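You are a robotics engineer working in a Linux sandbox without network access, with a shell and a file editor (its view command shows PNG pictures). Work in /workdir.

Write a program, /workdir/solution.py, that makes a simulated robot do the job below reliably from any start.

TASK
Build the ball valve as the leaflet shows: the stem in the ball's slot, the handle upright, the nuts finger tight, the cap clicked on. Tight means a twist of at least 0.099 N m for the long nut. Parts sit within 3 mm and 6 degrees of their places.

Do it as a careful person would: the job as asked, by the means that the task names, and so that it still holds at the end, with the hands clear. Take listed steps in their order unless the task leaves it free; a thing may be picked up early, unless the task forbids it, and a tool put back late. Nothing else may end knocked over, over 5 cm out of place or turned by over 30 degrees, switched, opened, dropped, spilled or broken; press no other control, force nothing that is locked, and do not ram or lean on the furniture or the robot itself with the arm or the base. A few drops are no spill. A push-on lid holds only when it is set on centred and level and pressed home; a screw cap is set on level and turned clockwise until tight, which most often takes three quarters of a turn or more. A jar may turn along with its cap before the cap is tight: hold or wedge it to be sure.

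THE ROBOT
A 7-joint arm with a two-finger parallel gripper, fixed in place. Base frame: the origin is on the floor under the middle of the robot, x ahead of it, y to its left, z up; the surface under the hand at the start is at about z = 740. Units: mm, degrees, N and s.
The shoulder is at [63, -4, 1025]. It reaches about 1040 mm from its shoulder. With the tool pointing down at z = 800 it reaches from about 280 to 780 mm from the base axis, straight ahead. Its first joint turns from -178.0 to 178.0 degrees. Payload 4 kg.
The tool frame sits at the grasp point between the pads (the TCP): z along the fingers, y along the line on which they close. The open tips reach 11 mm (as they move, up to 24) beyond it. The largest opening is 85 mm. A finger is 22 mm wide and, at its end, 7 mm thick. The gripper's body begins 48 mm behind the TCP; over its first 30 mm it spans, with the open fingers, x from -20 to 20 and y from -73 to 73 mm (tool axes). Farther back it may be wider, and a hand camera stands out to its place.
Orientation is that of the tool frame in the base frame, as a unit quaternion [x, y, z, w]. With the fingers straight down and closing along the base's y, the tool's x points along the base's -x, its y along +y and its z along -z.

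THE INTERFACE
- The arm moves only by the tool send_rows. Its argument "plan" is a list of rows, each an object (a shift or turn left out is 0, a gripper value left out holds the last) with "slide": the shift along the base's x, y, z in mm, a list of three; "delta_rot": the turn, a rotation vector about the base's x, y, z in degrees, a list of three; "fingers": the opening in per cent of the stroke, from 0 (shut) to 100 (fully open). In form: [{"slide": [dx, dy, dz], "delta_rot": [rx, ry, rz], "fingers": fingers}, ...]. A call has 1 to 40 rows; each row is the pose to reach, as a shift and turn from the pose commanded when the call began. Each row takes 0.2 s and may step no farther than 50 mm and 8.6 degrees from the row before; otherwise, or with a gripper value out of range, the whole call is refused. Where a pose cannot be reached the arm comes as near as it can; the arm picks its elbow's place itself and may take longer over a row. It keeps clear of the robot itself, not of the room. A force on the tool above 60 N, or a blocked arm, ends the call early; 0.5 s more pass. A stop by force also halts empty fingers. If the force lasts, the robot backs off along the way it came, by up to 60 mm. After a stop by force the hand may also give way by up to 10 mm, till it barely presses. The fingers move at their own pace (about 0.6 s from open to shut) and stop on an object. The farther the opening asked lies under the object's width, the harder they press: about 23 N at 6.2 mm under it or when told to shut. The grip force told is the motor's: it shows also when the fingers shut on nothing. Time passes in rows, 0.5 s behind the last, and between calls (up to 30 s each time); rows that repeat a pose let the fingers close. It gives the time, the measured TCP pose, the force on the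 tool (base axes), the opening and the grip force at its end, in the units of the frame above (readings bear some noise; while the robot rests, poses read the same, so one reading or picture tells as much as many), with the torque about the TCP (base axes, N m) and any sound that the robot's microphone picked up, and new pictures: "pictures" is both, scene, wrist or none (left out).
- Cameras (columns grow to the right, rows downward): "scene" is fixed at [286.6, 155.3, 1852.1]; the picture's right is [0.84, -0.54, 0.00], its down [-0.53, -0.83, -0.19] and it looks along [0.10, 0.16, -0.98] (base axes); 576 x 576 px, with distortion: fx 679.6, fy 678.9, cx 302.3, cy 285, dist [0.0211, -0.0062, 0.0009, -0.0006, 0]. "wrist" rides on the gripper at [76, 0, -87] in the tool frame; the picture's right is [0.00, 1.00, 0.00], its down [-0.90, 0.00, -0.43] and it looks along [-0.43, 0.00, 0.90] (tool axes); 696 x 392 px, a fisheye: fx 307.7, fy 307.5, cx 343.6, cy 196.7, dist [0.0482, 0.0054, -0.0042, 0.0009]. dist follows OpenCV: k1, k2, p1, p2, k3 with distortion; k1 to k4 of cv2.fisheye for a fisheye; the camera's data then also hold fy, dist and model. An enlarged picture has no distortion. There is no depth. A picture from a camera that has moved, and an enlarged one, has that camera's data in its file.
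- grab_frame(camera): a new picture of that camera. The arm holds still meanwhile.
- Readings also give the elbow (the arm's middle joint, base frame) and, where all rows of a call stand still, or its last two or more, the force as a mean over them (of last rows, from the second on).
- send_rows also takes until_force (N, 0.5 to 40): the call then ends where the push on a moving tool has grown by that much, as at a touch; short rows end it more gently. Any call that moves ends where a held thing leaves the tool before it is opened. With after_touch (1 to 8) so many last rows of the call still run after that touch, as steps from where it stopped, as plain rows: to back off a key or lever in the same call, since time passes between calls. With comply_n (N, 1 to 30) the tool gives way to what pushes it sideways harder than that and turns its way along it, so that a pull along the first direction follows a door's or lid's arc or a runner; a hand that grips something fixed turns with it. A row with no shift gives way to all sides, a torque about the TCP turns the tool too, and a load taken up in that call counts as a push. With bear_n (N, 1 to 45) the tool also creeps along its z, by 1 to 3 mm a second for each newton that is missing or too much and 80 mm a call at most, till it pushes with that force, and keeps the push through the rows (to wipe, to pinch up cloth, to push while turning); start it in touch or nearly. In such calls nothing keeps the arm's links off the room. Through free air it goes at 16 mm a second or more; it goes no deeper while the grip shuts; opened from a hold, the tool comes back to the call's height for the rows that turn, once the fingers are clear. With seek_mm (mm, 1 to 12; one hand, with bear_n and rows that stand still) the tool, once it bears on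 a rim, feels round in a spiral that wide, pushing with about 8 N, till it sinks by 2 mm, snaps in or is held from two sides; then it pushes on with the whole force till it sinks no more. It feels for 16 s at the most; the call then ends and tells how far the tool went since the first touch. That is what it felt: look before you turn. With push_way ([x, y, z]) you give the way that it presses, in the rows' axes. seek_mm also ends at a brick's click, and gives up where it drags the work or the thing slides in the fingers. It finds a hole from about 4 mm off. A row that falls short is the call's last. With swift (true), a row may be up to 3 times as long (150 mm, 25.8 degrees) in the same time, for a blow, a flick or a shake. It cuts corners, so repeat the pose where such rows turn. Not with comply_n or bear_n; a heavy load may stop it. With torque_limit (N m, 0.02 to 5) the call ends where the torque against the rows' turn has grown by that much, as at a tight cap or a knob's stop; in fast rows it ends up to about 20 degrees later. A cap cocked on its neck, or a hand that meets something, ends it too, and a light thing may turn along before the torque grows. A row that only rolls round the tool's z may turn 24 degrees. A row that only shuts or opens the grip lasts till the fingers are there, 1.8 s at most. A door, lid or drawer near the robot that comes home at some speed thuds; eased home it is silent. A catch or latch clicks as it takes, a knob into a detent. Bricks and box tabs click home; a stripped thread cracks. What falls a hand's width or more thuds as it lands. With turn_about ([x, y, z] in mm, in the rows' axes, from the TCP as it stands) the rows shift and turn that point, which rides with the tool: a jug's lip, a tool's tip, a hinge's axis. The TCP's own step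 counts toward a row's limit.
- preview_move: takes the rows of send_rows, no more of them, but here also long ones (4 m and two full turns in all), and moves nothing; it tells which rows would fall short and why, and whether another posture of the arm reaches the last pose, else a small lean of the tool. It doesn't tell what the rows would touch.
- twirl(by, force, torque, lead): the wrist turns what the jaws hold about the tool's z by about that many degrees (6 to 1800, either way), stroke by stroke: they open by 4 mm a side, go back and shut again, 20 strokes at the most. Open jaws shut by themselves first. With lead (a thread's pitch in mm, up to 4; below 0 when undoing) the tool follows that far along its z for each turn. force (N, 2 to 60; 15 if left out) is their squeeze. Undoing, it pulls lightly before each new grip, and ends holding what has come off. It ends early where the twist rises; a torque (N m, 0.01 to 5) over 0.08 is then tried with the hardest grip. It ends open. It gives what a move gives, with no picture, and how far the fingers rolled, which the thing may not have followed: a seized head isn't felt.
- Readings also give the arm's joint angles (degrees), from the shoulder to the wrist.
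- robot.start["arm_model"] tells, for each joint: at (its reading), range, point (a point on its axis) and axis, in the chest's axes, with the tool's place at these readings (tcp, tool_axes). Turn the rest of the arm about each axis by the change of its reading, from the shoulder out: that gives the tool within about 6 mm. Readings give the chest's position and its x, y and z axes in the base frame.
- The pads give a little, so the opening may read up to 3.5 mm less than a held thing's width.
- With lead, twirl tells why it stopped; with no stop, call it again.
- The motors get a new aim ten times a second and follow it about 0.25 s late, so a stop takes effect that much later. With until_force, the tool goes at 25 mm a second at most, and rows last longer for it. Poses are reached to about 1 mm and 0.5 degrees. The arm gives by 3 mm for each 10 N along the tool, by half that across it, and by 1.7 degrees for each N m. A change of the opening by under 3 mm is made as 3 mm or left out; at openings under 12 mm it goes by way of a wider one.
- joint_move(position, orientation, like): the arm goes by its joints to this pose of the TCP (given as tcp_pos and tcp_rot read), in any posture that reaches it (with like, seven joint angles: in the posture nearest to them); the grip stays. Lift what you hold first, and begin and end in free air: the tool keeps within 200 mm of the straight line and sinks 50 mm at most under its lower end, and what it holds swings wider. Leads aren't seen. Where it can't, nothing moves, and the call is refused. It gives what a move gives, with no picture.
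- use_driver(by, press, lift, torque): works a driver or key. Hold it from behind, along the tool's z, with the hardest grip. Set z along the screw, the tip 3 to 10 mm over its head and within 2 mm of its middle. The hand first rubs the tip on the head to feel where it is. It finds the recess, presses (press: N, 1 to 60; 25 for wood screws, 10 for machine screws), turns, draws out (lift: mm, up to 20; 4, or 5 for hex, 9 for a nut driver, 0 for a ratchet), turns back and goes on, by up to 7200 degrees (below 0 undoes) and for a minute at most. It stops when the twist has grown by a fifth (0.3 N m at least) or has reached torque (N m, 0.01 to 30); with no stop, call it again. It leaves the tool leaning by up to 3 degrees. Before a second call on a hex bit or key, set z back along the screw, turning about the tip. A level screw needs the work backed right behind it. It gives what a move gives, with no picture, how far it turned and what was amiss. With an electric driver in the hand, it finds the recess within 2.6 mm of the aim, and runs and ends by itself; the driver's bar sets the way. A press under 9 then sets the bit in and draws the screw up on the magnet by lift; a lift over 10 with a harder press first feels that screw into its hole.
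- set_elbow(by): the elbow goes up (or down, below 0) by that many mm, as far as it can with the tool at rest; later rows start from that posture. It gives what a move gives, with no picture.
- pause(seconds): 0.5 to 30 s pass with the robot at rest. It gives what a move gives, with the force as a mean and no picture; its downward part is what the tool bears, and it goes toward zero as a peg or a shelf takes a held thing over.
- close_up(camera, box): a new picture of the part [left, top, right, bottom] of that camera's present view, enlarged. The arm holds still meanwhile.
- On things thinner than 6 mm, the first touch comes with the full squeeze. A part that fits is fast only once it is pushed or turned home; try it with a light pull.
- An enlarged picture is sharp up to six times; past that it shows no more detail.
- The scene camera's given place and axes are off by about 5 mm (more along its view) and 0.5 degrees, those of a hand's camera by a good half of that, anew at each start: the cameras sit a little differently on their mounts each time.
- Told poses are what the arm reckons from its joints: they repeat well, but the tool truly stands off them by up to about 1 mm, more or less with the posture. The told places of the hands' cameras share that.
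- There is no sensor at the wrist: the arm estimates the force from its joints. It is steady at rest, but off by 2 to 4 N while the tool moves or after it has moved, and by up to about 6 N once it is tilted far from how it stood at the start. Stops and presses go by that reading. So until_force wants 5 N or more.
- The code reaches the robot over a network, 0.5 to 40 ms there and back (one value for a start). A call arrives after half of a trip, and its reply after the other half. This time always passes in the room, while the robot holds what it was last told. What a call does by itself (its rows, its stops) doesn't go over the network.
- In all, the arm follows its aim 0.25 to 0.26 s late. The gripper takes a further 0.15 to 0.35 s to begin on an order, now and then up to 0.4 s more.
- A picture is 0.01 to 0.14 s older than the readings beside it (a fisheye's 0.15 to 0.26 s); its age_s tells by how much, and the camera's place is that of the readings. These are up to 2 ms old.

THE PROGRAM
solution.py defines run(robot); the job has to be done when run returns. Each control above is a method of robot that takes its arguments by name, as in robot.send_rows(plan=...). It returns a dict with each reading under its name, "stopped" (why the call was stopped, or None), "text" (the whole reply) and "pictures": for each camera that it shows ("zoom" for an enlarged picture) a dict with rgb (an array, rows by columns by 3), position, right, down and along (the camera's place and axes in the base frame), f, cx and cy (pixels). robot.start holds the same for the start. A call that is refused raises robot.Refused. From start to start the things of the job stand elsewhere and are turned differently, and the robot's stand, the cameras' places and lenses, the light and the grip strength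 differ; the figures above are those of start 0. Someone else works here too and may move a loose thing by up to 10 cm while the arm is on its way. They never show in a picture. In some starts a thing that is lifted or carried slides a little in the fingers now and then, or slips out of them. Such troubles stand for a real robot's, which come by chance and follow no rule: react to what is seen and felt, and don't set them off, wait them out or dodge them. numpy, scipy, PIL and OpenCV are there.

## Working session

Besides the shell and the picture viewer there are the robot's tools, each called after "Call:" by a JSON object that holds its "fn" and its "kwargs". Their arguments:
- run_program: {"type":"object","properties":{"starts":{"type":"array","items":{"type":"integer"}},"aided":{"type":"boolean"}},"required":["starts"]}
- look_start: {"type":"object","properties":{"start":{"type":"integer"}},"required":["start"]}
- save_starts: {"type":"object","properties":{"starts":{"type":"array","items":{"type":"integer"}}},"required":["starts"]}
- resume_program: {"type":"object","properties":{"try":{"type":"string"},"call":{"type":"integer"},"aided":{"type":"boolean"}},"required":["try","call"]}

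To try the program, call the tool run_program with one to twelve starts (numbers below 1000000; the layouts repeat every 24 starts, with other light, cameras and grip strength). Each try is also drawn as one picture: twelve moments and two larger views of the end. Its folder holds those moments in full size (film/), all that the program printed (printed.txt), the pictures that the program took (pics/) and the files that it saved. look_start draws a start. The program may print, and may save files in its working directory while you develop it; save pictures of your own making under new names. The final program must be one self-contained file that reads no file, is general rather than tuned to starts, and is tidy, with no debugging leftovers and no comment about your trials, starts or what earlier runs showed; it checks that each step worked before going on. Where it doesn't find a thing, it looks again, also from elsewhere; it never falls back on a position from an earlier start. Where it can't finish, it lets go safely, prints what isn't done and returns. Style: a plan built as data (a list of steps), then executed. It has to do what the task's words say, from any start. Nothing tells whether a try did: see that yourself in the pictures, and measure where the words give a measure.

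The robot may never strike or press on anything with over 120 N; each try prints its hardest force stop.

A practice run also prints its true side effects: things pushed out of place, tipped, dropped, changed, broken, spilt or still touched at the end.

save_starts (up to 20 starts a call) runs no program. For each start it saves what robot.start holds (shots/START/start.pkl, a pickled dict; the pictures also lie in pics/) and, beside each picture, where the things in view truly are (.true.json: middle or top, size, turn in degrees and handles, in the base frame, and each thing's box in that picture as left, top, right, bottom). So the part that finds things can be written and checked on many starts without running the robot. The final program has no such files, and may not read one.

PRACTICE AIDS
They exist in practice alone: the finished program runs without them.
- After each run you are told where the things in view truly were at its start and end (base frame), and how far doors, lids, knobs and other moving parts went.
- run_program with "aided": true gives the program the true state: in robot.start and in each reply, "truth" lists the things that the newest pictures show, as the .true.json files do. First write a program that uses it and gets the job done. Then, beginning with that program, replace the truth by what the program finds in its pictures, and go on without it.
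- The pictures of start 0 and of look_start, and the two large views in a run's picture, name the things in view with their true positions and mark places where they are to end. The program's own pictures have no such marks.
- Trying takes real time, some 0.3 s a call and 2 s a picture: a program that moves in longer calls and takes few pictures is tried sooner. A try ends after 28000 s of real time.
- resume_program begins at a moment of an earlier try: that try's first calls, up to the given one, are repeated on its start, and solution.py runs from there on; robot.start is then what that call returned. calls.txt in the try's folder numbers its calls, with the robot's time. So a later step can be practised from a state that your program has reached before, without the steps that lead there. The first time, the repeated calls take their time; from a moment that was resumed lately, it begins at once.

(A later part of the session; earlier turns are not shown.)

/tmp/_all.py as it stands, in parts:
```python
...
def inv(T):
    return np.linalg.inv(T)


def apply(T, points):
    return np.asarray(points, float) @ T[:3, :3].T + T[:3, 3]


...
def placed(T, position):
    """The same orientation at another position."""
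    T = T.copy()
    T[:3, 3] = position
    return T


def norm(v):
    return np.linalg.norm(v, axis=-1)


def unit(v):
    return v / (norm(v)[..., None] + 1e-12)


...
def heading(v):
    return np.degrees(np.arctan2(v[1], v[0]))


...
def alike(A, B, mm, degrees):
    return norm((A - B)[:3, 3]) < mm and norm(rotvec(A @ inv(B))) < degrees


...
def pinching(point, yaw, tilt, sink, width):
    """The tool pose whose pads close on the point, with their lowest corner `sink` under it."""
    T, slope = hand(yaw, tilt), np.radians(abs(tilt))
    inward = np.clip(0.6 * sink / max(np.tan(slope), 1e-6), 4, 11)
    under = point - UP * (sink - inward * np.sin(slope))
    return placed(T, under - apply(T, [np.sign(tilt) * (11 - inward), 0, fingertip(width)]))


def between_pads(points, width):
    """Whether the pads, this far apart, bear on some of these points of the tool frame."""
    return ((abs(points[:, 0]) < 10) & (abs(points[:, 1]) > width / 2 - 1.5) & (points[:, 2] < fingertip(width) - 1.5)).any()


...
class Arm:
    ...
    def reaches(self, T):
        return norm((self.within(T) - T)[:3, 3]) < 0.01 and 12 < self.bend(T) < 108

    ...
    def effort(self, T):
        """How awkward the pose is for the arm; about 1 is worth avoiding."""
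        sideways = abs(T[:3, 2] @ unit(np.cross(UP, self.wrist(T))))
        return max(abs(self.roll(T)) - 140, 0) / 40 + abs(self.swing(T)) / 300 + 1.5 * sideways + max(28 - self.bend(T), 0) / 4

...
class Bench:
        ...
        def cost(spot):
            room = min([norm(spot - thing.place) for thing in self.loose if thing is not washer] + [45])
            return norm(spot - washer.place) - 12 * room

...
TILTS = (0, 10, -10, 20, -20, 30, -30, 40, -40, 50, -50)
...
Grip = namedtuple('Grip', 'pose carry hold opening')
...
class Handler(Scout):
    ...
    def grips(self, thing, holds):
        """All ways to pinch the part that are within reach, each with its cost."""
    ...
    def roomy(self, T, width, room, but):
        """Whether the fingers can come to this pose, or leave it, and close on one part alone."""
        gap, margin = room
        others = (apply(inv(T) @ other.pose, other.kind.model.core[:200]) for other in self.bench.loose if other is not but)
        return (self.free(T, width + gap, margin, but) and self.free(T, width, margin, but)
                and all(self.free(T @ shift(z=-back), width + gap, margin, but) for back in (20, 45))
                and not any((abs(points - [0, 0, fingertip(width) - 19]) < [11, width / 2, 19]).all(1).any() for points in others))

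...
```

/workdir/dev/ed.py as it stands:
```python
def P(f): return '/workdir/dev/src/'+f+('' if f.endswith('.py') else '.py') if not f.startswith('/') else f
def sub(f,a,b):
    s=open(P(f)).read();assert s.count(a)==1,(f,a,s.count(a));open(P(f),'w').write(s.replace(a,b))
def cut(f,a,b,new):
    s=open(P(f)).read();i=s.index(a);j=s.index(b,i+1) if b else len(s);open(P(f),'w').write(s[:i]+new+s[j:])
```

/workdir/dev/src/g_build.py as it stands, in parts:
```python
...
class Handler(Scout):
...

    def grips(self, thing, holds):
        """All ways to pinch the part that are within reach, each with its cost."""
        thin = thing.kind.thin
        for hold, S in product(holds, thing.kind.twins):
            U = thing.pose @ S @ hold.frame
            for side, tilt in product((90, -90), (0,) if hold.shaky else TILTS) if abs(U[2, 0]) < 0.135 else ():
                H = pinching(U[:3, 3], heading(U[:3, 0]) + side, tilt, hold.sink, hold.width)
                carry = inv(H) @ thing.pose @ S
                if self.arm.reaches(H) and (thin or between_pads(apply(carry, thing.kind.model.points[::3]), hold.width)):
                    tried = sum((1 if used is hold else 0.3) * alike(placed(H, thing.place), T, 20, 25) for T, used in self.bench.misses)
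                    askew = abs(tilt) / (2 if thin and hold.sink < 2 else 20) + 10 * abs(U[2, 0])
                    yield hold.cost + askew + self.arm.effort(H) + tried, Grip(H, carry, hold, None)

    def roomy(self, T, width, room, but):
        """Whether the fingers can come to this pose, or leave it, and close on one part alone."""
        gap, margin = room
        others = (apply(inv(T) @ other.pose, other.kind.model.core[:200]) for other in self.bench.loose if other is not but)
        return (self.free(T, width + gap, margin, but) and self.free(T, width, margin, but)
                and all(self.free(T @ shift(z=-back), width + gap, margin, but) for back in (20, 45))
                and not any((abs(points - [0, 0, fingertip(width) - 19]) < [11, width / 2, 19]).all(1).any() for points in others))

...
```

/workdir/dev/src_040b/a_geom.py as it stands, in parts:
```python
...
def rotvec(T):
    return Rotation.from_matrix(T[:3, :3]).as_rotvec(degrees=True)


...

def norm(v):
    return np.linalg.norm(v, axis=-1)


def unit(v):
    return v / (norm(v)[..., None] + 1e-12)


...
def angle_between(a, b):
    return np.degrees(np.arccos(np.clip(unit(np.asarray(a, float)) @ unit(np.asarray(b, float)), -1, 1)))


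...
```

```bash
cd /workdir/dev; cat dbg.py mk.sh; cat /tmp/t.py /tmp/p.py; cat t27.py
```

```text
# ======================= dev only
import pickle,os,time,sys,json
np.set_printoptions(precision=2,suppress=True,linewidth=200,legacy='1.25')
class Spy:
    def __init__(s,robot,n=0): s._r=robot;s.n=n;s.start=robot.start;s.Refused=robot.Refused;s.t=robot.start['t'];s.truth=None
    def __getattr__(s,k):
        f=getattr(s._r,k)
        def g(**a):
            s.n+=1;r=f(**a);s.t=r.get('t',s.t)
            if 'truth' in r and r['truth']: s.truth=r['truth']
            if k not in('close_up','grab_frame','preview_move'):
                x=tail(r)
                if x and not (a.get('until_force') and 'changed by as much' in x and 'heard' not in x): log('   !',k,x[:260],'J',np.round(r['joint angles']).astype(int).tolist() if 'reach' in x else '')
            return r
        return g
def tail(st):
    known=('t:','tcp_','wrist_f','torque:','opening','grip_f','joint','elbow','chest','mean force','stops so far')
    return ' / '.join(l for l in st['text'].split('\n') if l and not l.startswith(known))
JOB=None;LOG=open('log.txt','w');NP=[0]
def log(*a):
    print(f'[{JOB.robot.n} {JOB.robot.t:.0f}s]' if JOB else '',*a,file=LOG,flush=True)
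def rel(T):
    if JOB.bench is None: return T[:3,3]
    T=inv(JOB.bench.fixture)@T;return np.r_[T[:3,3],rotvec(T)].round(1)
def dif(T,U): 
    R=JOB.bench.fixture[:3,:3].T if JOB.bench else np.eye(3)
    return np.r_[R@(T-U)[:3,3],R@rotvec(T@inv(U))].round(1)
NAMES={id(k.model):n for n,k in KINDS.items()};NAMES[id(FIXTURE)]='fixture'
TN={'body seal':'seal','ball seat':'seat','slotted ball':'ball','centre body':'body','upper valve end':'end','valve stem':'stem','gland ring':'ring','wing handle':'handle','stud washer':'washer','long nut':'nut','stem cap':'cap'}
_fit=fit;FITS=[]
def fit(model,T,views,spread,reaches=(1.6,.9,.5),screens=(),axes=np.eye(4)):
    r=_fit(model,T,views,spread,reaches,screens,axes);FITS.append((model,T,views,r,list(screens)));return r
def snap(name,view,items,screens=()):
    im=np.clip(view.rgb,0,255).astype(np.uint8).copy()
    for m,T in items:
        for u,w in view.trace(m,T,[*[s for s in screens if s[0] is not m or not alike(s[1],T,5,400)],*[i for i in items if i[0] is not m],*view.hand])[1][::2]: cv2.circle(im,(int(u),int(w)),1,(255,0,0),-1)
    cv2.putText(im,f'{NP[0]} {name}',(5,30),0,1.1,(255,255,0),2);cv2.imwrite(f's{NP[0]:03d}.jpg',im[...,::-1]);NP[0]+=1;return f's{NP[0]-1:03d}'
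_look=Arm.look;VIEWS=[]
def look(s,point,half):
    v=_look(s,point,half);VIEWS.append(v);del VIEWS[:-8];return v
Arm.look=look
def true(name,T):
    c=[t for t in JOB.robot.truth or [] if TN.get(t['name'])==name]
    if not c: return ''
    t=min(c,key=lambda t:norm(t['centre']-T[:3,3]));return f"true-est {(t['centre']-T[:3,3])@JOB.bench.fixture[:3,:3]} tilt {t['tilt']} yaw {wrap(t['yaw']-heading(JOB.bench.fixture[:3,0])):.0f}"
def keep(name,**d):
    def pv(v): return (dict(v.data,rgb=cv2.imencode('.jpg',v.data['rgb'],[1,95])[1]),v.hand[0][1] if v.hand else None,JOB.arm.opening)
    if 'views' in d: d['views']=[pv(v) for v in d['views']]
    pickle.dump(dict(d,state=state()),open(f'k{NP[0]:03d}_{name}.pkl','wb'))
def after(cls,name):
    def deco(f):
        o=getattr(cls,name)
        def g(s,*a,**k):
            FITS.clear();t=time.process_time();pre=[x.pose.copy() for x in a if isinstance(x,Thing)]
            try: r=o(s,*a,**k)
            except Setback as e:
                if name in('line_up','pick'):
                    log(name,'SETBACK',e,[round(x[3][1],2) for x in FITS],snap(name+' FAIL',VIEWS[-1],[(FITS[0][0],FITS[0][3][0])]) if FITS else '')
                raise
            f(s,r,pre,time.process_time()-t,*a,**k);return r
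        setattr(cls,name,g)
    return deco
@after(Scout,'survey')
def _(s,r,pre,t): log('survey',f'{t:.0f}cpu',' '.join(f"{x.kind.name}{rel(x.pose)[:2].round().astype(int).tolist()}" for x in s.bench.loose),'leaflet',rel(s.bench.leaflet))
@after(Scout,'seek')
def _(s,r,pre,t,kind,areas,*a,**k): log(' spot',kind.name,[round(m,2) for m,_ in r[:6]],f'{t:.0f}cpu',snap('spot '+kind.name,areas[0][0],[(kind.model,T) for m,T in r[:1]]) if len(areas)==1 else '')
@after(Bench,'measure')
def _(s,r,pre,t,thing,views):
    keep('measure',views=views,kind=thing.kind.name,pre=pre[0],pose=thing.pose,truth=JOB.robot.truth)
    log(' measure',thing.kind.name,round(r,2),rel(thing.pose),'fits',[round(x[3][1],2) for x in FITS],true(thing.kind.name,thing.pose),f'{t:.0f}cpu',snap('measure',views[1],[thing.shape],s.screens(thing)))
_cal=calibrate
def calibrate(v,F):
    r=_cal(v,F);log('calibrate',r[0][:3,3],rotvec(r[0]),r[1][:3,3],rotvec(r[1]),round(r[2],2));return r
_slot=slot_in
def slot_in(view,T):
    r=_slot(view,T);log(' slot',round(r[1],2),rel(r[0]),'seen from',round(wrap(heading(T[:3,3]-view.eye)-heading(r[0][:3,1]))),true('ball',r[0]),snap('slot',view,[(BALL,r[0])]));return r
def gs(p):
    if not p: return None
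    g,Q=p;f=lambda T:f'yaw {wrap(hand_yaw(T)-heading(JOB.bench.fixture[:3,1])):.0f} tilt {np.degrees(np.arctan2(-T[2,0],-T[2,2])):.0f} roll {JOB.arm.roll(T):.0f}'
    return f'w{g.hold.width} s{g.hold.sink} o{g.opening} pick {f(g.pose)} -> {rel(Q)[:3]} {f(Q@inv(g.carry))}'
@after(Handler,'plan_fit')
def _(s,r,pre,t,*a):
    if sys._getframe(2).f_code.co_name!='leads_on': log(' plan_fit',gs(r),f'{t:.0f}cpu')
@after(Handler,'plan_aside')
def _(s,r,pre,t,*a):
    if sys._getframe(2).f_code.co_name!='leads_on': log(' plan_aside',gs(r),f'{t:.0f}cpu')
@after(Handler,'plan_shove')
def _(s,r,pre,t,*a): log(' plan_shove',r and (rel(r[0])[:3],round(np.degrees(np.arctan2(-r[0][2,0],-r[0][2,2]))),norm(r[1]),(r[2]@s.bench.fixture[:3,:3]).round()),f'{t:.0f}cpu')
@after(Handler,'pick')
def _(s,r,pre,t,thing,grip,*a): log(' pick',f'g{s.arm.state["grip_force"]}',round(FITS[0][3][1],2),'moved',dif(thing.pose,pre[0]),'op',s.arm.opening,'carry',(s.held.pose-grip.carry)[:3,3],snap('pick',VIEWS[-1],[thing.shape]))
@after(Handler,'line_up')
def _(s,r,pre,t,place,goal):
    keep('line_up',views=VIEWS[-1:],start=FITS[0][1],goal=goal,truth=JOB.robot.truth,tool=s.arm.pose)
    A=inv(s.arm.pose);d=lambda x:np.r_[(A@x[3][0]-A@x[1])[:3,3],A[:3,:3]@rotvec(x[3][0]@inv(x[1]))].round(1)
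    log(' line_up firm',round(FITS[0][3][1],2),d(FITS[0]),'slid',round(FITS[1][3][1],2),d(FITS[1]),'onto',round(FITS[-1][3][1],2),dif(r,goal)[[0,1,2,5]],'op',s.arm.opening,
        snap('line_up',VIEWS[-1],[(s.held.kind.model,s.arm.pose@s.held.pose),(FITS[-1][0],FITS[-1][3][0])],s.bench.screens()))
@after(Job,'inspect')
def _(s,r,pre,t,place):
    goal=s.bench.fixture@place.goal;T=r.pose if r else goal;keep('inspect',views=VIEWS[-1:],goal=goal,kind=place.kind,truth=JOB.robot.truth)
    by={}
    for x in FITS: by[id(x[2][0])]=max(by.get(id(x[2][0]),0),round(x[3][1],2))
    log(' inspect',place.kind,r and place.suits(inv(s.bench.fixture)@T),list(by.values()),'coat',np.round(VIEWS[-1].coat(KINDS[place.kind],T,s.bench.screens()),2),dif(T,goal),true(place.kind,goal),snap('inspect',VIEWS[-1],[(KINDS[place.kind].model,T)],s.bench.screens()))
_follow=Arm.follow
def follow(s,poses,opening=None,**o):
    r=_follow(s,poses,opening,**o)
    if len(poses)==2 and poses[0] is poses[1] and JOB.held and abs(s.force@JOB.bench.fixture[:3,0])>6: log('    ',rel(s.pose@JOB.held.pose)[:3],(s.force@JOB.bench.fixture[:3,:3]).round(1),s.opening)
    if o and JOB.bench and (r or JOB.held): log('  guarded','STOP' if r else 'end','off',dif(s.pose,poses[-1])[:3],'F',s.force@JOB.bench.fixture[:3,:3],*(('part',rel(s.pose@JOB.held.pose)[:3]) if JOB.held else ()))
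    return r
Arm.follow=follow
_move=Arm.move;_push=Arm.bear
def push(s,way,force,*a):
    tr=[];p=s.pose
    def mv(*a,**k): r=_move(s,*a,**k);tr.append((round(float((s.pose-p)[:3,3]@way),1),round(float(-s.force@way))));return r
    s.move=mv;r=_push(s,way,force,*a);del s.move;log('  push from',rel(p)[:3],tr);return r
Arm.bear=push
@after(Job,"click")
def _(s,r,pre,t,cock): log(" click",cock,s.arm.heard,rel(s.arm.pose@s.held.pose)[:3],s.arm.force@s.bench.fixture[:3,:3],s.arm.opening)
_tw=Arm.twirl
def twirl(s,*a): r=_tw(s,*a);log('  twirl',rel(s.pose)[:3],'op',s.opening);return r
Arm.twirl=twirl
_travel=Scout.travel;FUZZ=dict(left=0,rng=None)
def travel(s,goal,opening=None):
    if s.held and FUZZ['left']>0 and norm((goal-s.arm.aim)[:2,3])>60 and ('near' not in CFG or norm(rel(goal)[:2])<125):
        FUZZ['left']-=1;P=s.route(goal,s.arm.opening);k=int(FUZZ['rng'].integers(max(len(P)-CFG.get('near',999),0),max(len(P)-3*('near' not in CFG),1)+('near' in CFG)))
        s.arm.follow(P[:k]);log('FUZZ drop',s.held.kind.name,k,'of',len(P),rel(s.arm.pose@s.held.pose)[:3]);s.arm.follow(P[k:k+4] or P[-1:],min(s.arm.opening+14,85));s.check_hold()
    return _travel(s,goal,opening)
Scout.travel=travel
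_drop=Scout.check_hold
def check_hold(s):
    if s.held and not s.arm.holds(s.grip.hold): log('LOST',s.held.kind.name,rel(s.arm.pose@s.held.pose)[:3])
    _drop(s)
Scout.check_hold=check_hold
def sabotage(job,place,lie):
    kind=KINDS[place.kind];fake=place._replace(goal=lie);rests=kind.rests;log('SABOTAGE',place.kind,rotvec(lie));first=True
    if min(fake.askew(r) for r in rests)>5: kind.rests=rests+[kind.grounded(lie)]
    job.plan_fit=lambda *a:True
    try:
        for _ in range(3):
            job.recover();thing=job.find(place) if first else job.find(fake._replace(goal=job.bench.loose[-1].pose));first=False
            if fake.askew(thing.pose)<12: break
            plan=job.plan_aside(thing,fake,True) or job.plan_aside(thing,fake)
            if not plan: break
            job.put_down(job.take(thing,*plan))
            if fake.askew(job.bench.loose[-1].pose)<kind.rights: break
    except Setback as e: log('sabotage setback',e)
    del job.plan_fit;kind.rests=rests;log('SABOTAGE done')
def state():
    j=JOB;b=j.bench;th=lambda l:[(t.kind.name,t.pose) for t in l]
    return dict(mount=j.arm.mount,n=j.robot.n,missing=j.missing,surveys=j.surveys,bench=b and (b.fixture,b.leaflet,th(b.loose),th(b.built)),held=j.held and (j.held.kind.name,j.held.pose))
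def restore(j,S):
    j.arm.mount=S['mount'];j.missing=S['missing'];j.surveys=S['surveys']
    if S['bench']:
        F,L,lo,bu=S['bench'];b=j.bench=Bench(F);b.leaflet=L;b.loose=[Thing(KINDS[k],T) for k,T in lo];b.built=[Thing(KINDS[k],T) for k,T in bu]
def run(robot):
    global JOB
    cfg=CFG;n=int(os.getcwd().split('start')[-1]);first=0
    if robot.start['t']>0.1:
        d=glob.glob(f"/workdir/runs/{cfg['from']:03d}_start{n}")[0];first=cfg['step'];S=pickle.load(open(f'{d}/step{first:02d}.pkl','rb'))
        now=robot.start;spy=Spy(robot,S['n']);spy.start=pickle.load(open(d+'/start.pkl','rb'));JOB=job=Job(spy);job.arm.state=S['last'];job.arm.aim=S['aim'];restore(job,S)
    else:
        spy=Spy(robot);JOB=job=Job(spy);job.missing=Counter(d[0].kind for _,a,*d in PLAN if a in (Job.build,Job.click_on))
    pickle.dump(dict(spy.start),open('start.pkl','wb'))
    def wrapped(k,title,action):
        seen=[]
        def g(job,*d):
            if not seen: pickle.dump(dict(state(),last={a:b for a,b in job.arm.state.items() if a!='pictures'},aim=job.arm.aim),open(f'step{k:02d}.pkl','wb'))
            seen.append(1);log(f'== {k} {title}' if len(seen)==1 else f'== retry {k} {title}')
            if len(seen)==1:
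                FUZZ['left']=int(n in cfg.get('fuzz',()) and k in cfg.get('fsteps',range(99)) and FUZZ['rng'].random()<cfg.get('p',1))
                if k in cfg.get('sab',{}).get(n,{}): sabotage(job,d[0],eval(cfg['sab'][n][k]))
            try:
                if cfg.get('neg') and len(seen)==1 and action is Job.build: log('NEG');job.inspect(d[0])
                return action(job,*d)
            except Setback as e:
                log('SETBACK',e)
                if len(seen)>=cfg.get("tries",8):
                    log('GIVE UP')
                    if not cfg.get('go_on') or k<9: raise SystemExit
                    job.missing[d[0].kind]-=1;job.lost=None;return
                raise
        return g
    t=time.time();FUZZ['rng']=np.random.default_rng(n+cfg.get('seed',0))
    if 'exp' in cfg: return EXP(job)
    try: execute(job,[(p[0],wrapped(k,*p[:2]),*p[2:]) for k,p in enumerate(PLAN) if first<=k<cfg.get('stop',99) and k not in cfg.get('skip',())])
    except SystemExit: pass
    job.robot.grab_frame(camera='scene')
    for x in job.robot.truth or []:
        p=apply(inv(job.bench.fixture),x['centre'])
        if norm(p[:2])<90 and p[2]>30: log('  FINAL',x['name'],p.round(1),'yaw',round(wrap(x['yaw']-heading(job.bench.fixture[:3,0]))),'tilt',x['tilt'],x['foot_top_z'])
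    log('END real',round(time.time()-t),'cpu',round(time.process_time()))
import glob
#!/bin/bash
# mk.sh "dict(...)"  -> solution.py with the dev harness
cd /workdir/dev; cat src/*.py dbg.py > ../solution.py; echo "CFG=${1:-dict()}" >> ../solution.py; python3 -m py_compile ../solution.py
from lib import *
import time
for f in ['../runs/041_start84/k189_measure.pkl','../runs/041_start85/k193_measure.pkl','../runs/041_start86/k166_measure.pkl','../runs/041_start84/k109_measure.pkl']:
    d=unpack(f);j=d['job'];b=j.bench;th=min(b.loose,key=lambda t:norm(t.place-d['pose'][:3,3]));th.pose=d['pose'];F=inv(b.fixture)
    j.arm.aim=j.arm.within(b.fixture@hand(90,0,(0,-120,330)))
    place=PLAN[9][2]
    for fn in (lambda:j.plan_fit(th,place),lambda:j.plan_aside(th,place),lambda:j.plan_shove(th)):
        t=time.time();r=fn();print(f[-32:],(F@th.pose)[:3,3],r and ((F@r[0])[:3,3],angle_between(r[0][:3,2],-UP),hand_yaw(F@r[0]),r[2]@b.fixture[:3,:3]) if r is None or len(r)==3 else (r[0].hold[1:],r[0].opening),round(time.time()-t))
from lib import *
import time,cProfile,pstats
d=unpack('../runs/041_start84/k189_measure.pkl');j=d['job'];b=j.bench;th=min(b.loose,key=lambda t:norm(t.place-d['pose'][:3,3]));th.pose=d['pose']
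j.arm.aim=j.arm.within(b.fixture@hand(90,0,(0,-120,330)));place=PLAN[9][2]
cProfile.run('j.plan_fit(th,place);j.plan_aside(th,place);j.plan_shove(th)','/tmp/prof')
pstats.Stats('/tmp/prof').sort_stats('cumtime').print_stats(28)
# offline planner test for odd rests
from lib import *
import sys,time
from multiprocessing import Pool
sv=pickle.load(open('data/sv.pkl','rb'));cal=pickle.load(open('data/cal.pkl','rb'))
class R: pass
CASES=[('body',4,UPTURNED),('body',4,lying(78.3,0)),('body',4,lying(78.3,180)),('body',4,lying(78.3,270)),('body',4,lying(62,42)),('body',4,lying(90,90)),
 ('end',8,UPTURNED),('end',8,FRONTWARD),('seat',2,UPTURNED),('seat',6,UPRIGHT),('seat',2,FRONTWARD),('ball',3,lying(90,33)),('ball',3,lying(65,200))]
def one(a):
    n,c=a;name,step,lie=CASES[c]
    r=R();r.start=load(n)['start'];j=Job(r);F=cal[n][1];b=j.bench=Bench(F);b.leaflet=sv[n][0];line=f'{n} {c} {name}:'
    for k,T in sv[n][1]:
        kind=KINDS[k];rest=max(kind.rests,key=lambda R:kind.upward(T,R)[2]);ax=kind.upward(T,rest)
        T=placed(turn(*unit(np.cross(ax,UP))*angle_between(ax,UP))@T,b.ground(T[:3,3])+UP*(rest[2,3]+8*(k=='seal')));b.loose.append(Thing(kind,T))
    for title,a,*d in PLAN[1:step]:
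        p=d[0];th=[t for t in b.loose if t.kind.name==p.kind][0];b.loose.remove(th);b.built.append(Thing(th.kind,F@p.goal))
    p=PLAN[step][2];th=[t for t in b.loose if t.kind.name==name][0];rng=np.random.default_rng(n*100+c)
    while 1:
        th.pose=F@shift(rng.uniform(-380,-110),rng.uniform(-190,20))@turn(z=rng.uniform(0,360))@th.kind.grounded(lie)
        if b.clear(th.kind.model,th.pose,8,th): break
    t=time.time();tl=lambda T:f'{np.degrees(np.arctan2(-T[2,0],-T[2,2])):.0f}'
    for moves in range(4):
        r=j.plan_fit(th,p) if name!='ball' or p.askew(th.pose)<20 else None
        if r: line+=f'({tl(r[0].pose)},{r[0].opening-r[0].hold.width:.0f})';break
        r=(moves and p.askew(th.pose)>45 and j.plan_aside(th,p,True)) or j.plan_aside(th,p)
        if not r: line+='!!!';break
        line+=f'[w{r[0].hold.width} {tl(r[0].pose)}>{tl(r[1]@inv(r[0].carry))},{r[0].opening-r[0].hold.width:.0f} a{p.askew(r[1]):.0f}]';th.pose=r[1]
        if 1<p.askew(r[1])<th.kind.rights+1: ax=th.kind.upward(r[1],p.goal);U=turn(*unit(np.cross(ax,UP))*angle_between(ax,UP))@r[1];th.pose=placed(U,b.ground(th.place)+UP*th.kind.rests[0][2,3])
    print(line,round(time.time()-t),flush=True)
if __name__=='__main__':
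    print({k:len(v.tumbles) for k,v in KINDS.items()})
    Pool(2).map(one,[(n,c) for c in (list(map(int,sys.argv[1:])) or range(len(CASES))) for n in (0,1,2)],1)
```

```bash
cd /workdir/dev; cp -r src src_042; cat > /tmp/e.py <<'EOF'
from ed import *
sub('a_geom','''    return Rotation.from_matrix(T[:3, :3]).as_rotvec(degrees=True)
''','''    return np.degrees(cv2.Rodrigues(T[:3, :3])[0][:, 0])
''')
sub('a_geom','''def norm(v):
    return np.linalg.norm(v, axis=-1)
''','''def norm(v):
    return np.sqrt(np.square(v).sum(-1))


def cross(a, b):
    return np.array([a[1] * b[2] - a[2] * b[1], a[2] * b[0] - a[0] * b[2], a[0] * b[1] - a[1] * b[0]])
''')
sub('a_geom','''    return np.degrees(np.arccos(np.clip(unit(np.asarray(a, float)) @ unit(np.asarray(b, float)), -1, 1)))
''','''    return np.degrees(np.arctan2(norm(cross(a, b)), np.dot(a, b)))
''')
EOF
PYTHONPATH=.:$PYTHONPATH python3 /tmp/e.py; grep -n "np.cross\|angle_between" src/*.py | cut -c1-170; cat src/c_view.py
```

```text
src/a_geom.py:67:def angle_between(a, b):
src/d_arm.py:16:    return unit(np.cross(-UP, T[:3, 2])) * angle_between(-UP, T[:3, 2])
src/d_arm.py:110:        usual = np.cross(forearm, axis) @ unit(np.cross(UP, self.wrist(T)))
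src/d_arm.py:111:        return angle_between(forearm, axis) if forearm @ axis < 0 < usual else np.degrees(np.arcsin(usual))
src/d_arm.py:129:        sideways = abs(T[:3, 2] @ unit(np.cross(UP, self.wrist(T))))
src/e_world.py:97:            if angle_between(axis, UP) < 5:
src/e_world.py:98:                U = placed(turn(*unit(np.cross(axis, UP)) * angle_between(axis, UP)) @ T, T[:3, 3])
src/f_job.py:97:            options.append((arm.effort(T) + abs(angle_between(sight, -UP) - slant) / 8 + abs(norm(sight) - near) / 100
src/f_job.py:98:                            + angle_between(sight, camera[:3, 2]) / 15 + askew / 12, T))
src/g_build.py:64:            return 180 if T[:3, 0] @ way > 0.3 > abs(way[2]) else angle_between(T[:3, 2], -UP)
src/g_build.py:87:                off = angle_between(hand(0, tilt)[:3, :3] @ up, UP)
src/g_build.py:222:        sideways = np.array([axes[:, 0], np.cross(way, axes[:, 0])])
src/g_build.py:234:                    angle_between(T[:3, 2], -UP) > place.lean + 4 or not self.free(T, self.grip.hold.width, -0.5)):
src/h_job.py:27:        return angle_between(KINDS[self.kind].upward(T, self.goal), UP)
src/h_job.py:32:            return norm((T - self.goal)[:3, 3]) < 2.3 and angle_between(T[:3, 2], self.goal[:3, 2]) < 5


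# ---------------------------------------------------------------- pictures


# Each paint's tint (red against green, blue against green, lightness; all as logarithms) and its scatter.
PAINTS = {
    'table': ((-0.20, -0.17, 4.75), (0.04, 0.035, 0.40)),
    'tray': ((0.00, 0.03, 4.52), (0.03, 0.03, 0.15)),
    'steel': ((-0.01, -0.05, 5.00), (0.08, 0.06, 0.50)),
    'black': ((0.02, 0.01, 3.80), (0.04, 0.04, 0.30)),
    'teal': ((-0.46, -0.14, 4.85), (0.10, 0.06, 0.40)),
    'brass': ((0.20, -0.70, 4.70), (0.12, 0.22, 0.50)),
    'red': ((0.95, -0.08, 4.60), (0.28, 0.12, 0.50)),
    'blue': ((-0.23, 0.25, 4.55), (0.10, 0.11, 0.40)),
}


def tint(rgb):
    c = np.log(rgb + 4)
    return np.stack([c[..., 0] - c[..., 1], c[..., 2] - c[..., 1], c.mean(-1)], -1)


class View:
    """A picture with its camera; `mount` corrects the camera's told pose, and `hand` is the gripper's shape and pose."""

    def __init__(self, picture, mount=np.eye(4), hand=()):
        self.data, self.hand = picture, list(hand)
        self.rgb = picture['rgb'].astype(np.float32)
        told = np.eye(4)
        told[:3] = np.stack([picture[k] for k in ('right', 'down', 'along', 'position')], 1)
        told[:3, :3] = Rotation.from_matrix(told[:3, :3]).as_matrix()
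        self.told = told
        self.pose = told @ mount

    @property
    def eye(self):
        return self.pose[:3, 3]

    def project(self, points, pose=None):
        p, d = apply(inv(self.pose if pose is None else pose), points), self.data
        x, y, z = p[..., 0], p[..., 1], p[..., 2]
        if d.get('model') == 'fisheye':
            r = np.hypot(x, y) + 1e-9
            t = np.arctan2(r, z)
            scale = t * np.polyval([*d['dist'][::-1], 1], t * t) / r
            u, v = x * scale, y * scale
        else:
            u, v = x / np.maximum(z, 1), y / np.maximum(z, 1)
            if 'dist' in d:
                k1, k2, p1, p2, k3 = d['dist']
                r2 = np.minimum(u * u + v * v, 1)
                scale = 1 + r2 * (k1 + r2 * (k2 + r2 * k3))
                u, v = (u * scale + 2 * p1 * u * v + p2 * (r2 + 2 * u * u),
                        v * scale + 2 * p2 * u * v + p1 * (r2 + 2 * v * v))
        return np.stack([d['cx'] + d['f'] * u, d['cy'] + d.get('fy', d['f']) * v], -1)

    def shows(self, uv, margin=3):
        h, w = self.rgb.shape[:2]
        return (uv[..., 0] > margin) & (uv[..., 0] < w - 1 - margin) & (uv[..., 1] > margin) & (uv[..., 1] < h - 1 - margin)

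    def scale(self, point):
        """Pixels per mm at this point."""
        return self.data['f'] / max(apply(inv(self.pose), point)[2], 1)

    @cached_property
    def tone(self):
        """The picture, smoothed, with its dark tones spread."""
        return cv2.GaussianBlur(np.sqrt(self.rgb + 10) * 20, (0, 0), 1.0)

    @cached_property
    def cast(self):
        """How the picture's colours are off, going by the table and the trays in it."""
        t = tint(cv2.resize(self.rgb, (100, 100), interpolation=cv2.INTER_AREA)).reshape(-1, 3)
        off = np.concatenate([t - PAINTS['table'][0], (t - PAINTS['tray'][0])[::3]])
        cast = np.zeros(3)
        for width in (0.1, 0.08, 0.06, 0.05, 0.04, 0.03):
            weight = np.exp(-0.5 * (((off - cast) / [width, width, 4 * width]) ** 2).sum(1))
            cast = weight @ off / (weight.sum() + 1)
        return cast

    def paint(self, name, rgb):
        """How likely these colours of the picture are this paint and no other."""
        t = tint(rgb) - self.cast
        odds = {k: np.exp(-0.5 * (((t - mean) / scatter) ** 2).sum(-1)) / np.prod(scatter) for k, (mean, scatter) in PAINTS.items()}
        return (odds[name] / (sum(odds.values()) + 1)).astype(np.float32)

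    def coat(self, kind, T, screens=()):
        """What share of the thing is in sight, and how far that share has the thing's paint."""
        points = apply(T, kind.model.core[:300])
        uv = self.project(points)
        uv = uv[self.shows(uv) & ~screened(points, self.eye, [*screens, *self.hand])]
        return len(uv) / len(points), self.paint(kind.paint, sample(self.rgb, uv)).mean() if len(uv) else 0.0

    def plan(self, middle, half, scale):
        """The picture as from straight above: `half` mm round `middle` and at its height, `scale` pixels to a mm."""
        n = int(half * scale)
        steps = np.arange(-n, n + 1) / scale
        uv = self.project(middle + np.dstack([*np.meshgrid(steps, -steps), np.zeros((len(steps),) * 2)]))
        smooth = cv2.GaussianBlur(self.rgb, (0, 0), max(0.4 * self.scale(middle) / scale, 0.3))
        x, y, z = (self.eye - middle) * scale
        plan = View({'rgb': sample(smooth, uv), 'position': self.eye, 'right': (1, 0, 0), 'down': (0, -1, 0), 'along': (0, 0, -1),
                     'f': z, 'cx': n + x, 'cy': n - y})
        return plan, self.shows(uv)

    def trace(self, model, T, screens=()):
        """The model's visible edge points, their places and normals in the picture, and their weights."""
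        k, weight = model.visible(T, self.eye, screens)
        points = model.points[k]
        uv = self.project(apply(T, points))
        along = self.project(apply(T, points + 0.1 * model.tangents[k])) - uv
        weight = weight * np.minimum(norm(along) / (0.1 * self.scale(T[:3, 3])), 1)
        seen = self.shows(uv)
        return points[seen], uv[seen], unit(along[seen])[:, ::-1] * [1, -1], weight[seen]

    def nearest_edge(self, uv, normal, reach):
        """How far along each normal the best edge lies (pixels), and how distinct it is (0 to 1)."""
        n = int(np.ceil(reach)) + 2
        steps = np.arange(-n, n + 1.0)
        line = uv[:, None] + normal[:, None] * steps[:, None]
        side = normal[:, None, ::-1] * [1.5, -1.5]
        left, middle, right = (sample(self.tone, line + k * side) for k in (-1, 0, 1))
        across = norm(np.gradient(left + middle + right, axis=1)) / 3
        power = np.maximum(across - norm(left - right) / 3, 0)
        peak = np.zeros_like(power, bool)
        peak[:, 1:-1] = (across[:, 1:-1] >= across[:, :-2]) & (across[:, 1:-1] > across[:, 2:])
        merit = peak * power / (power + 8) * np.exp(-(steps / reach) ** 2)
        best = np.clip(merit.argmax(1), 1, 2 * n - 1)
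        rows = np.arange(len(uv))
        a, b, c = (across[rows, best + k] for k in (-1, 0, 1))
        fine = np.clip(0.5 * (a - c) / np.minimum(a - 2 * b + c, -1e-6), -0.5, 0.5)
        found = power[rows, best] * peak[rows, best]
        return steps[best] + fine, found ** 2 / (found ** 2 + 9)


def sample(image, uv):
    flat = uv.reshape(-1, uv.shape[-2], 2).astype(np.float32)
    out = cv2.remap(image, flat, None, cv2.INTER_LINEAR, borderMode=cv2.BORDER_REPLICATE)
    return out.reshape(uv.shape[:-1] + image.shape[2:])


def grain(rgb):
    """The edges' doubled direction at each pixel, longer where they are more distinct."""
    gx, gy = (cv2.Sobel(np.sqrt(rgb + 10) * 20, cv2.CV_32F, a, 1 - a, scale=0.125) for a in (1, 0))
    xx, yy, xy = (gx * gx).sum(2), (gy * gy).sum(2), (gx * gy).sum(2)
    return cv2.GaussianBlur(np.dstack([xx - yy, 2 * xy]) / (xx + yy + 60)[..., None], (0, 0), 0.8)


def stencil(plan, model, T, size):
    """What the model looks like in a plan view: its edges' doubled direction, and its silhouette against its surround."""
    _, uv, normal, weight = plan.trace(model, T)
    corner = len(plan.rgb) // 2 - size
    out = np.zeros((2 * size + 1, 2 * size + 1, 3), np.float32)
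    u, v = np.clip(np.round(uv).astype(int) - corner, 0, 2 * size).T
    nx, ny = normal.T
    np.add.at(out, (v, u), np.stack([nx * nx - ny * ny, 2 * nx * ny, 0 * nx], 1) * weight[:, None] / (weight.sum() + 1e-6))
    u, v = np.clip(np.round(plan.project(apply(T, model.core))).astype(int) - corner, 0, 2 * size).T
    inside = np.zeros(out.shape[:2], np.uint8)
    inside[v, u] = 1
    inside = cv2.morphologyEx(inside, cv2.MORPH_CLOSE, np.ones((3, 3)))
    around = cv2.dilate(inside, np.ones((7, 7))) - cv2.dilate(inside, np.ones((3, 3)))
    out[..., 2] = 0.5 * (inside / inside.sum() - around / around.sum())
    return out


def search(kind, view, middle, half, rests):
    """The likeliest poses of a thing that rests within `half` mm of `middle`, a point on the ground."""
    scale = min(24 / kind.model.radius, 1.6)
    found = []
    for rest in rests:
        centre = middle + rest[:3, 3]
        level = apply(placed(rest, centre), kind.model.points[kind.model.visible(placed(rest, centre), view.eye)[0]])[:, 2].mean()
        stretch = (view.eye[2] - level) / (view.eye[2] - centre[2])
        size = int(kind.model.radius * scale * norm(view.eye - centre) / (view.eye[2] - centre[2])) + 5
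        origin = view.eye + (centre - view.eye) * stretch
        plan, shown = view.plan(origin, half + size / scale, scale)
        field = np.dstack([grain(plan.rgb), view.paint(kind.paint, plan.rgb)]) * shown[..., None]
        poses = [placed(turn(z=yaw) @ rest, centre) for yaw in kind.yaws(rest)]
        scores = np.stack([cv2.matchTemplate(field, stencil(plan, kind.model, T, size), cv2.TM_CCORR) for T in poses])
        best = scores.max(0)
        for v, u in np.argwhere((best >= cv2.dilate(best, np.ones((9, 9)))) & (best > 0.25)):
            away = (np.array([u, v]) - len(best) // 2) * [1, -1] / scale / stretch
            found.append((best[v, u], shift(*away) @ poses[scores[:, v, u].argmax()]))
    return sorted(found, key=lambda f: -f[0])[:40]


def fit(model, T, views, spread, reaches=(1.6, 0.9, 0.5), screens=(), axes=np.eye(4)):
    """Pull the model's edges onto the pictures' edges. `spread` is how unsure the pose is in its three
    shifts and three turns, along `axes`. Returns the pose and the share of edges that agree with it."""
    start, x = T, np.zeros(6)
    spread = np.maximum(np.array(spread, float), 1e-4)

    def moved(x):
        step = axes[:3, :3] @ x[:3], axes[:3, :3] @ x[3:]
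        return placed(turn(*step[1]) @ start, start[:3, 3] + step[0])

    agree = 0.0
    for reach in reaches:
        traces = [(view, view.trace(model, moved(x), [*screens, *view.hand])) for view in views]
        traces = [(view, t) for view, t in traces if len(t[0]) > 8]
        if not traces:
            return T, 0.0
        for _ in range(3):
            T = moved(x)
            nudged = [moved(x + 0.01 * e) for e in np.eye(6)]
            rows, gaps, weights, shares, fine = [], [], [], [], []
            for view, (points, _, normal, weight) in traces:
                scale = view.scale(T[:3, 3])
                uv = view.project(apply(T, points))
                gap, distinct = view.nearest_edge(uv, normal, max(reach * scale, 2))
                rows.append(np.stack([((view.project(apply(N, points)) - uv) * normal).sum(1) for N in nudged], 1) * 100 / scale)
                gaps.append(gap / scale)
                weights.append(weight * distinct)
                shares.append(weight)
                fine.append(np.full(len(gap), max(0.4, 1.2 / scale)))
            J, gap, weight, share, fine = (np.concatenate(c) for c in (rows, gaps, weights, shares, fine))
            step = np.zeros(6)
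            for _ in range(4):
                w = weight / (1 + ((gap - J @ step) / (0.4 * reach)) ** 2) * 600 / share.sum()
                step = np.linalg.solve(J.T @ (J * w[:, None]) + np.diag(spread ** -2), J.T @ (w * gap) - x / spread ** 2)
            x = x + step
            agree = (weight * np.exp(-((gap - J @ step) / fine) ** 2)).sum() / share.sum()
    return moved(x), agree


def merit(kind, T, views, agree, screens):
    """How well a fitted pose bears out: by its edges, by its paint, and by how much of it is in sight."""
    seen, paint = np.array([view.coat(kind, T, screens) for view in views]).T
    return agree * np.sqrt((seen * paint).sum() / (seen.sum() + 1e-6)) * min(1, seen.max() / 0.6)


def slot_in(view, T):
    """The ball's pose, turned to the darkest upright stripe on its near side; and how much darker than both flanks that is."""
    x, z = (a.ravel() for a in np.meshgrid([-1, 0, 1], np.linspace(-6, 9, 12)))
    stripes = [np.stack([u, -np.sqrt(20.7 ** 2 - u ** 2 - z ** 2), z], 1) for u in (3 * x, x - 5.5, x + 5.5)]
    ahead = heading(apply(inv(T), view.eye)) + 90
    poses = [T @ turn(z=ahead + yaw) for yaw in np.arange(-56, 57.0)]
    light = np.log(view.rgb.mean(2) + 4)
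    slot, left, right = (sample(light, view.project(np.stack([apply(U, stripe) for U in poses]))).mean(1) for stripe in stripes)
    best = (np.minimum(left, right) - slot).argmax()
    T, _ = fit(BALL, poses[best], [view], (0.5, 0.5, 0.01, 0.01, 0.01, 4), (0.9, 0.5))
    return T, min(left[best], right[best]) - slot[best]


def calibrate(views, fixture):
    """The hand camera's true mount and the fixture's pose, from pictures of the fixture; and how well they fit."""
    marks = np.array([(x, y, z) for x, y in STUDS for z in (38, 110)] + [(x, y, 10) for x in (-76, 76) for y in (-58, 58)])
    fits = [fit(FIXTURE, fixture, [view], (8, 8, 6, 0.5, 0.5, 3), (9, 6, 3.5, 2, 1, 0.5)) for view in views]
    seen = [view.project(apply(T, marks)) for view, (T, _) in zip(views, fits)]
    spreads = np.array([(2, 2, 3, 0.3, 0.3, 0.3), (20, 20, 10, 0.1, 0.1, 5)] + [(0.3, 0.3, 0.3, 0.04, 0.04, 0.04)] * len(views))

    def poses(x):
        return [shift(*p[:3]) @ turn(*p[3:]) for p in x.reshape(-1, 6)]

    def misfit(x):
        mount, moved, *wobbles = poses(x)
        gaps = [view.project(apply(fixture @ moved, marks), view.told @ mount @ wobble) - uv for view, wobble, uv in zip(views, wobbles, seen)]
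        return np.concatenate([x / spreads.ravel(), np.ravel(gaps) / 0.4])

    mount, moved, *_ = poses(least_squares(misfit, np.zeros(spreads.size)).x)
    return mount, fixture @ moved, min(agree for _, agree in fits)


def find_leaflet(views, fixture):
    """The leaflet's pose, from the patch behind the fixture where no picture shows bare table."""
    tables = [cv2.GaussianBlur(view.paint('table', view.rgb), (0, 0), 4) for view in views]

    def bare(poses, inset):
        edge = [(x, inset, 0) for x in np.linspace(-190, 190, 30)] + [(s * (210 - inset), y, 0) for s in (-1, 1) for y in range(25, 130, 8)]
        points = np.stack([apply(T, edge) for T in poses])
        places = [view.project(points) for view in views]
        return np.max([sample(table, uv) * view.shows(uv) for table, view, uv in zip(tables, views, places)], 0).mean(1)

    best, steps = fixture @ shift(0, 170), np.linspace(-1, 1, 17)
    for span, turned, inset in ((240, 20, 22), (40, 6, 7), (10, 2, 4)):
        poses = [best @ shift(span * a, span * b / 2) @ turn(z=turned * c) for a in steps for b in steps for c in steps[::2]]
        best = poses[(bare(poses, -inset) - 2 * bare(poses, inset)).argmax()]
    return best
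```

```bash
cd /workdir/dev; sed -i 's/np\.cross/cross/g' src/*.py; cat > /tmp/e.py <<'EOF'
from ed import *
cut('g_build','    def grips(self, thing, holds):','    def roomy(','''    def grips(self, thing, holds, tilts=TILTS):
        """All ways to pinch the part that are within reach, each with its cost."""
        kind, efforts = thing.kind, {}
        for hold, S in product(holds, kind.twins):
            U = thing.pose @ S @ hold.frame
            for side, tilt in product((90, -90), (0,) if hold.shaky else tilts) if abs(U[2, 0]) < 0.135 else ():
                yaw = heading(U[:3, 0]) + side
                H, way = pinching(U[:3, 3], yaw, tilt, hold.sink, hold.width), (hold.width, hold.sink, round(yaw) % 360, tilt)
                if way not in efforts:
                    tried = [1 if used is hold else 0.3 for T, used in self.bench.misses if alike(placed(H, thing.place), T, 20, 25)]
                    efforts[way] = self.arm.effort(H) + sum(tried) if self.arm.reaches(H) else None
                carry = inv(H) @ thing.pose @ S
                if efforts[way] is not None and (kind.thin or between_pads(apply(carry, kind.model.points[::3]), hold.width)):
                    askew = abs(tilt) / (2 if kind.thin and hold.sink < 2 else 20) + 10 * abs(U[2, 0])
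                    yield hold.cost + askew + efforts[way], Grip(H, carry, hold, None)

''')
EOF
cat ed.py
```

```text
def P(f): return '/workdir/dev/src/'+f+('' if f.endswith('.py') else '.py') if not f.startswith('/') else f
def sub(f,a,b):
    s=open(P(f)).read();assert s.count(a)==1,(f,a,s.count(a));open(P(f),'w').write(s.replace(a,b))
def cut(f,a,b,new):
    s=open(P(f)).read();i=s.index(a);j=s.index(b,i+1) if b else len(s);open(P(f),'w').write(s[:i]+new+s[j:])
```

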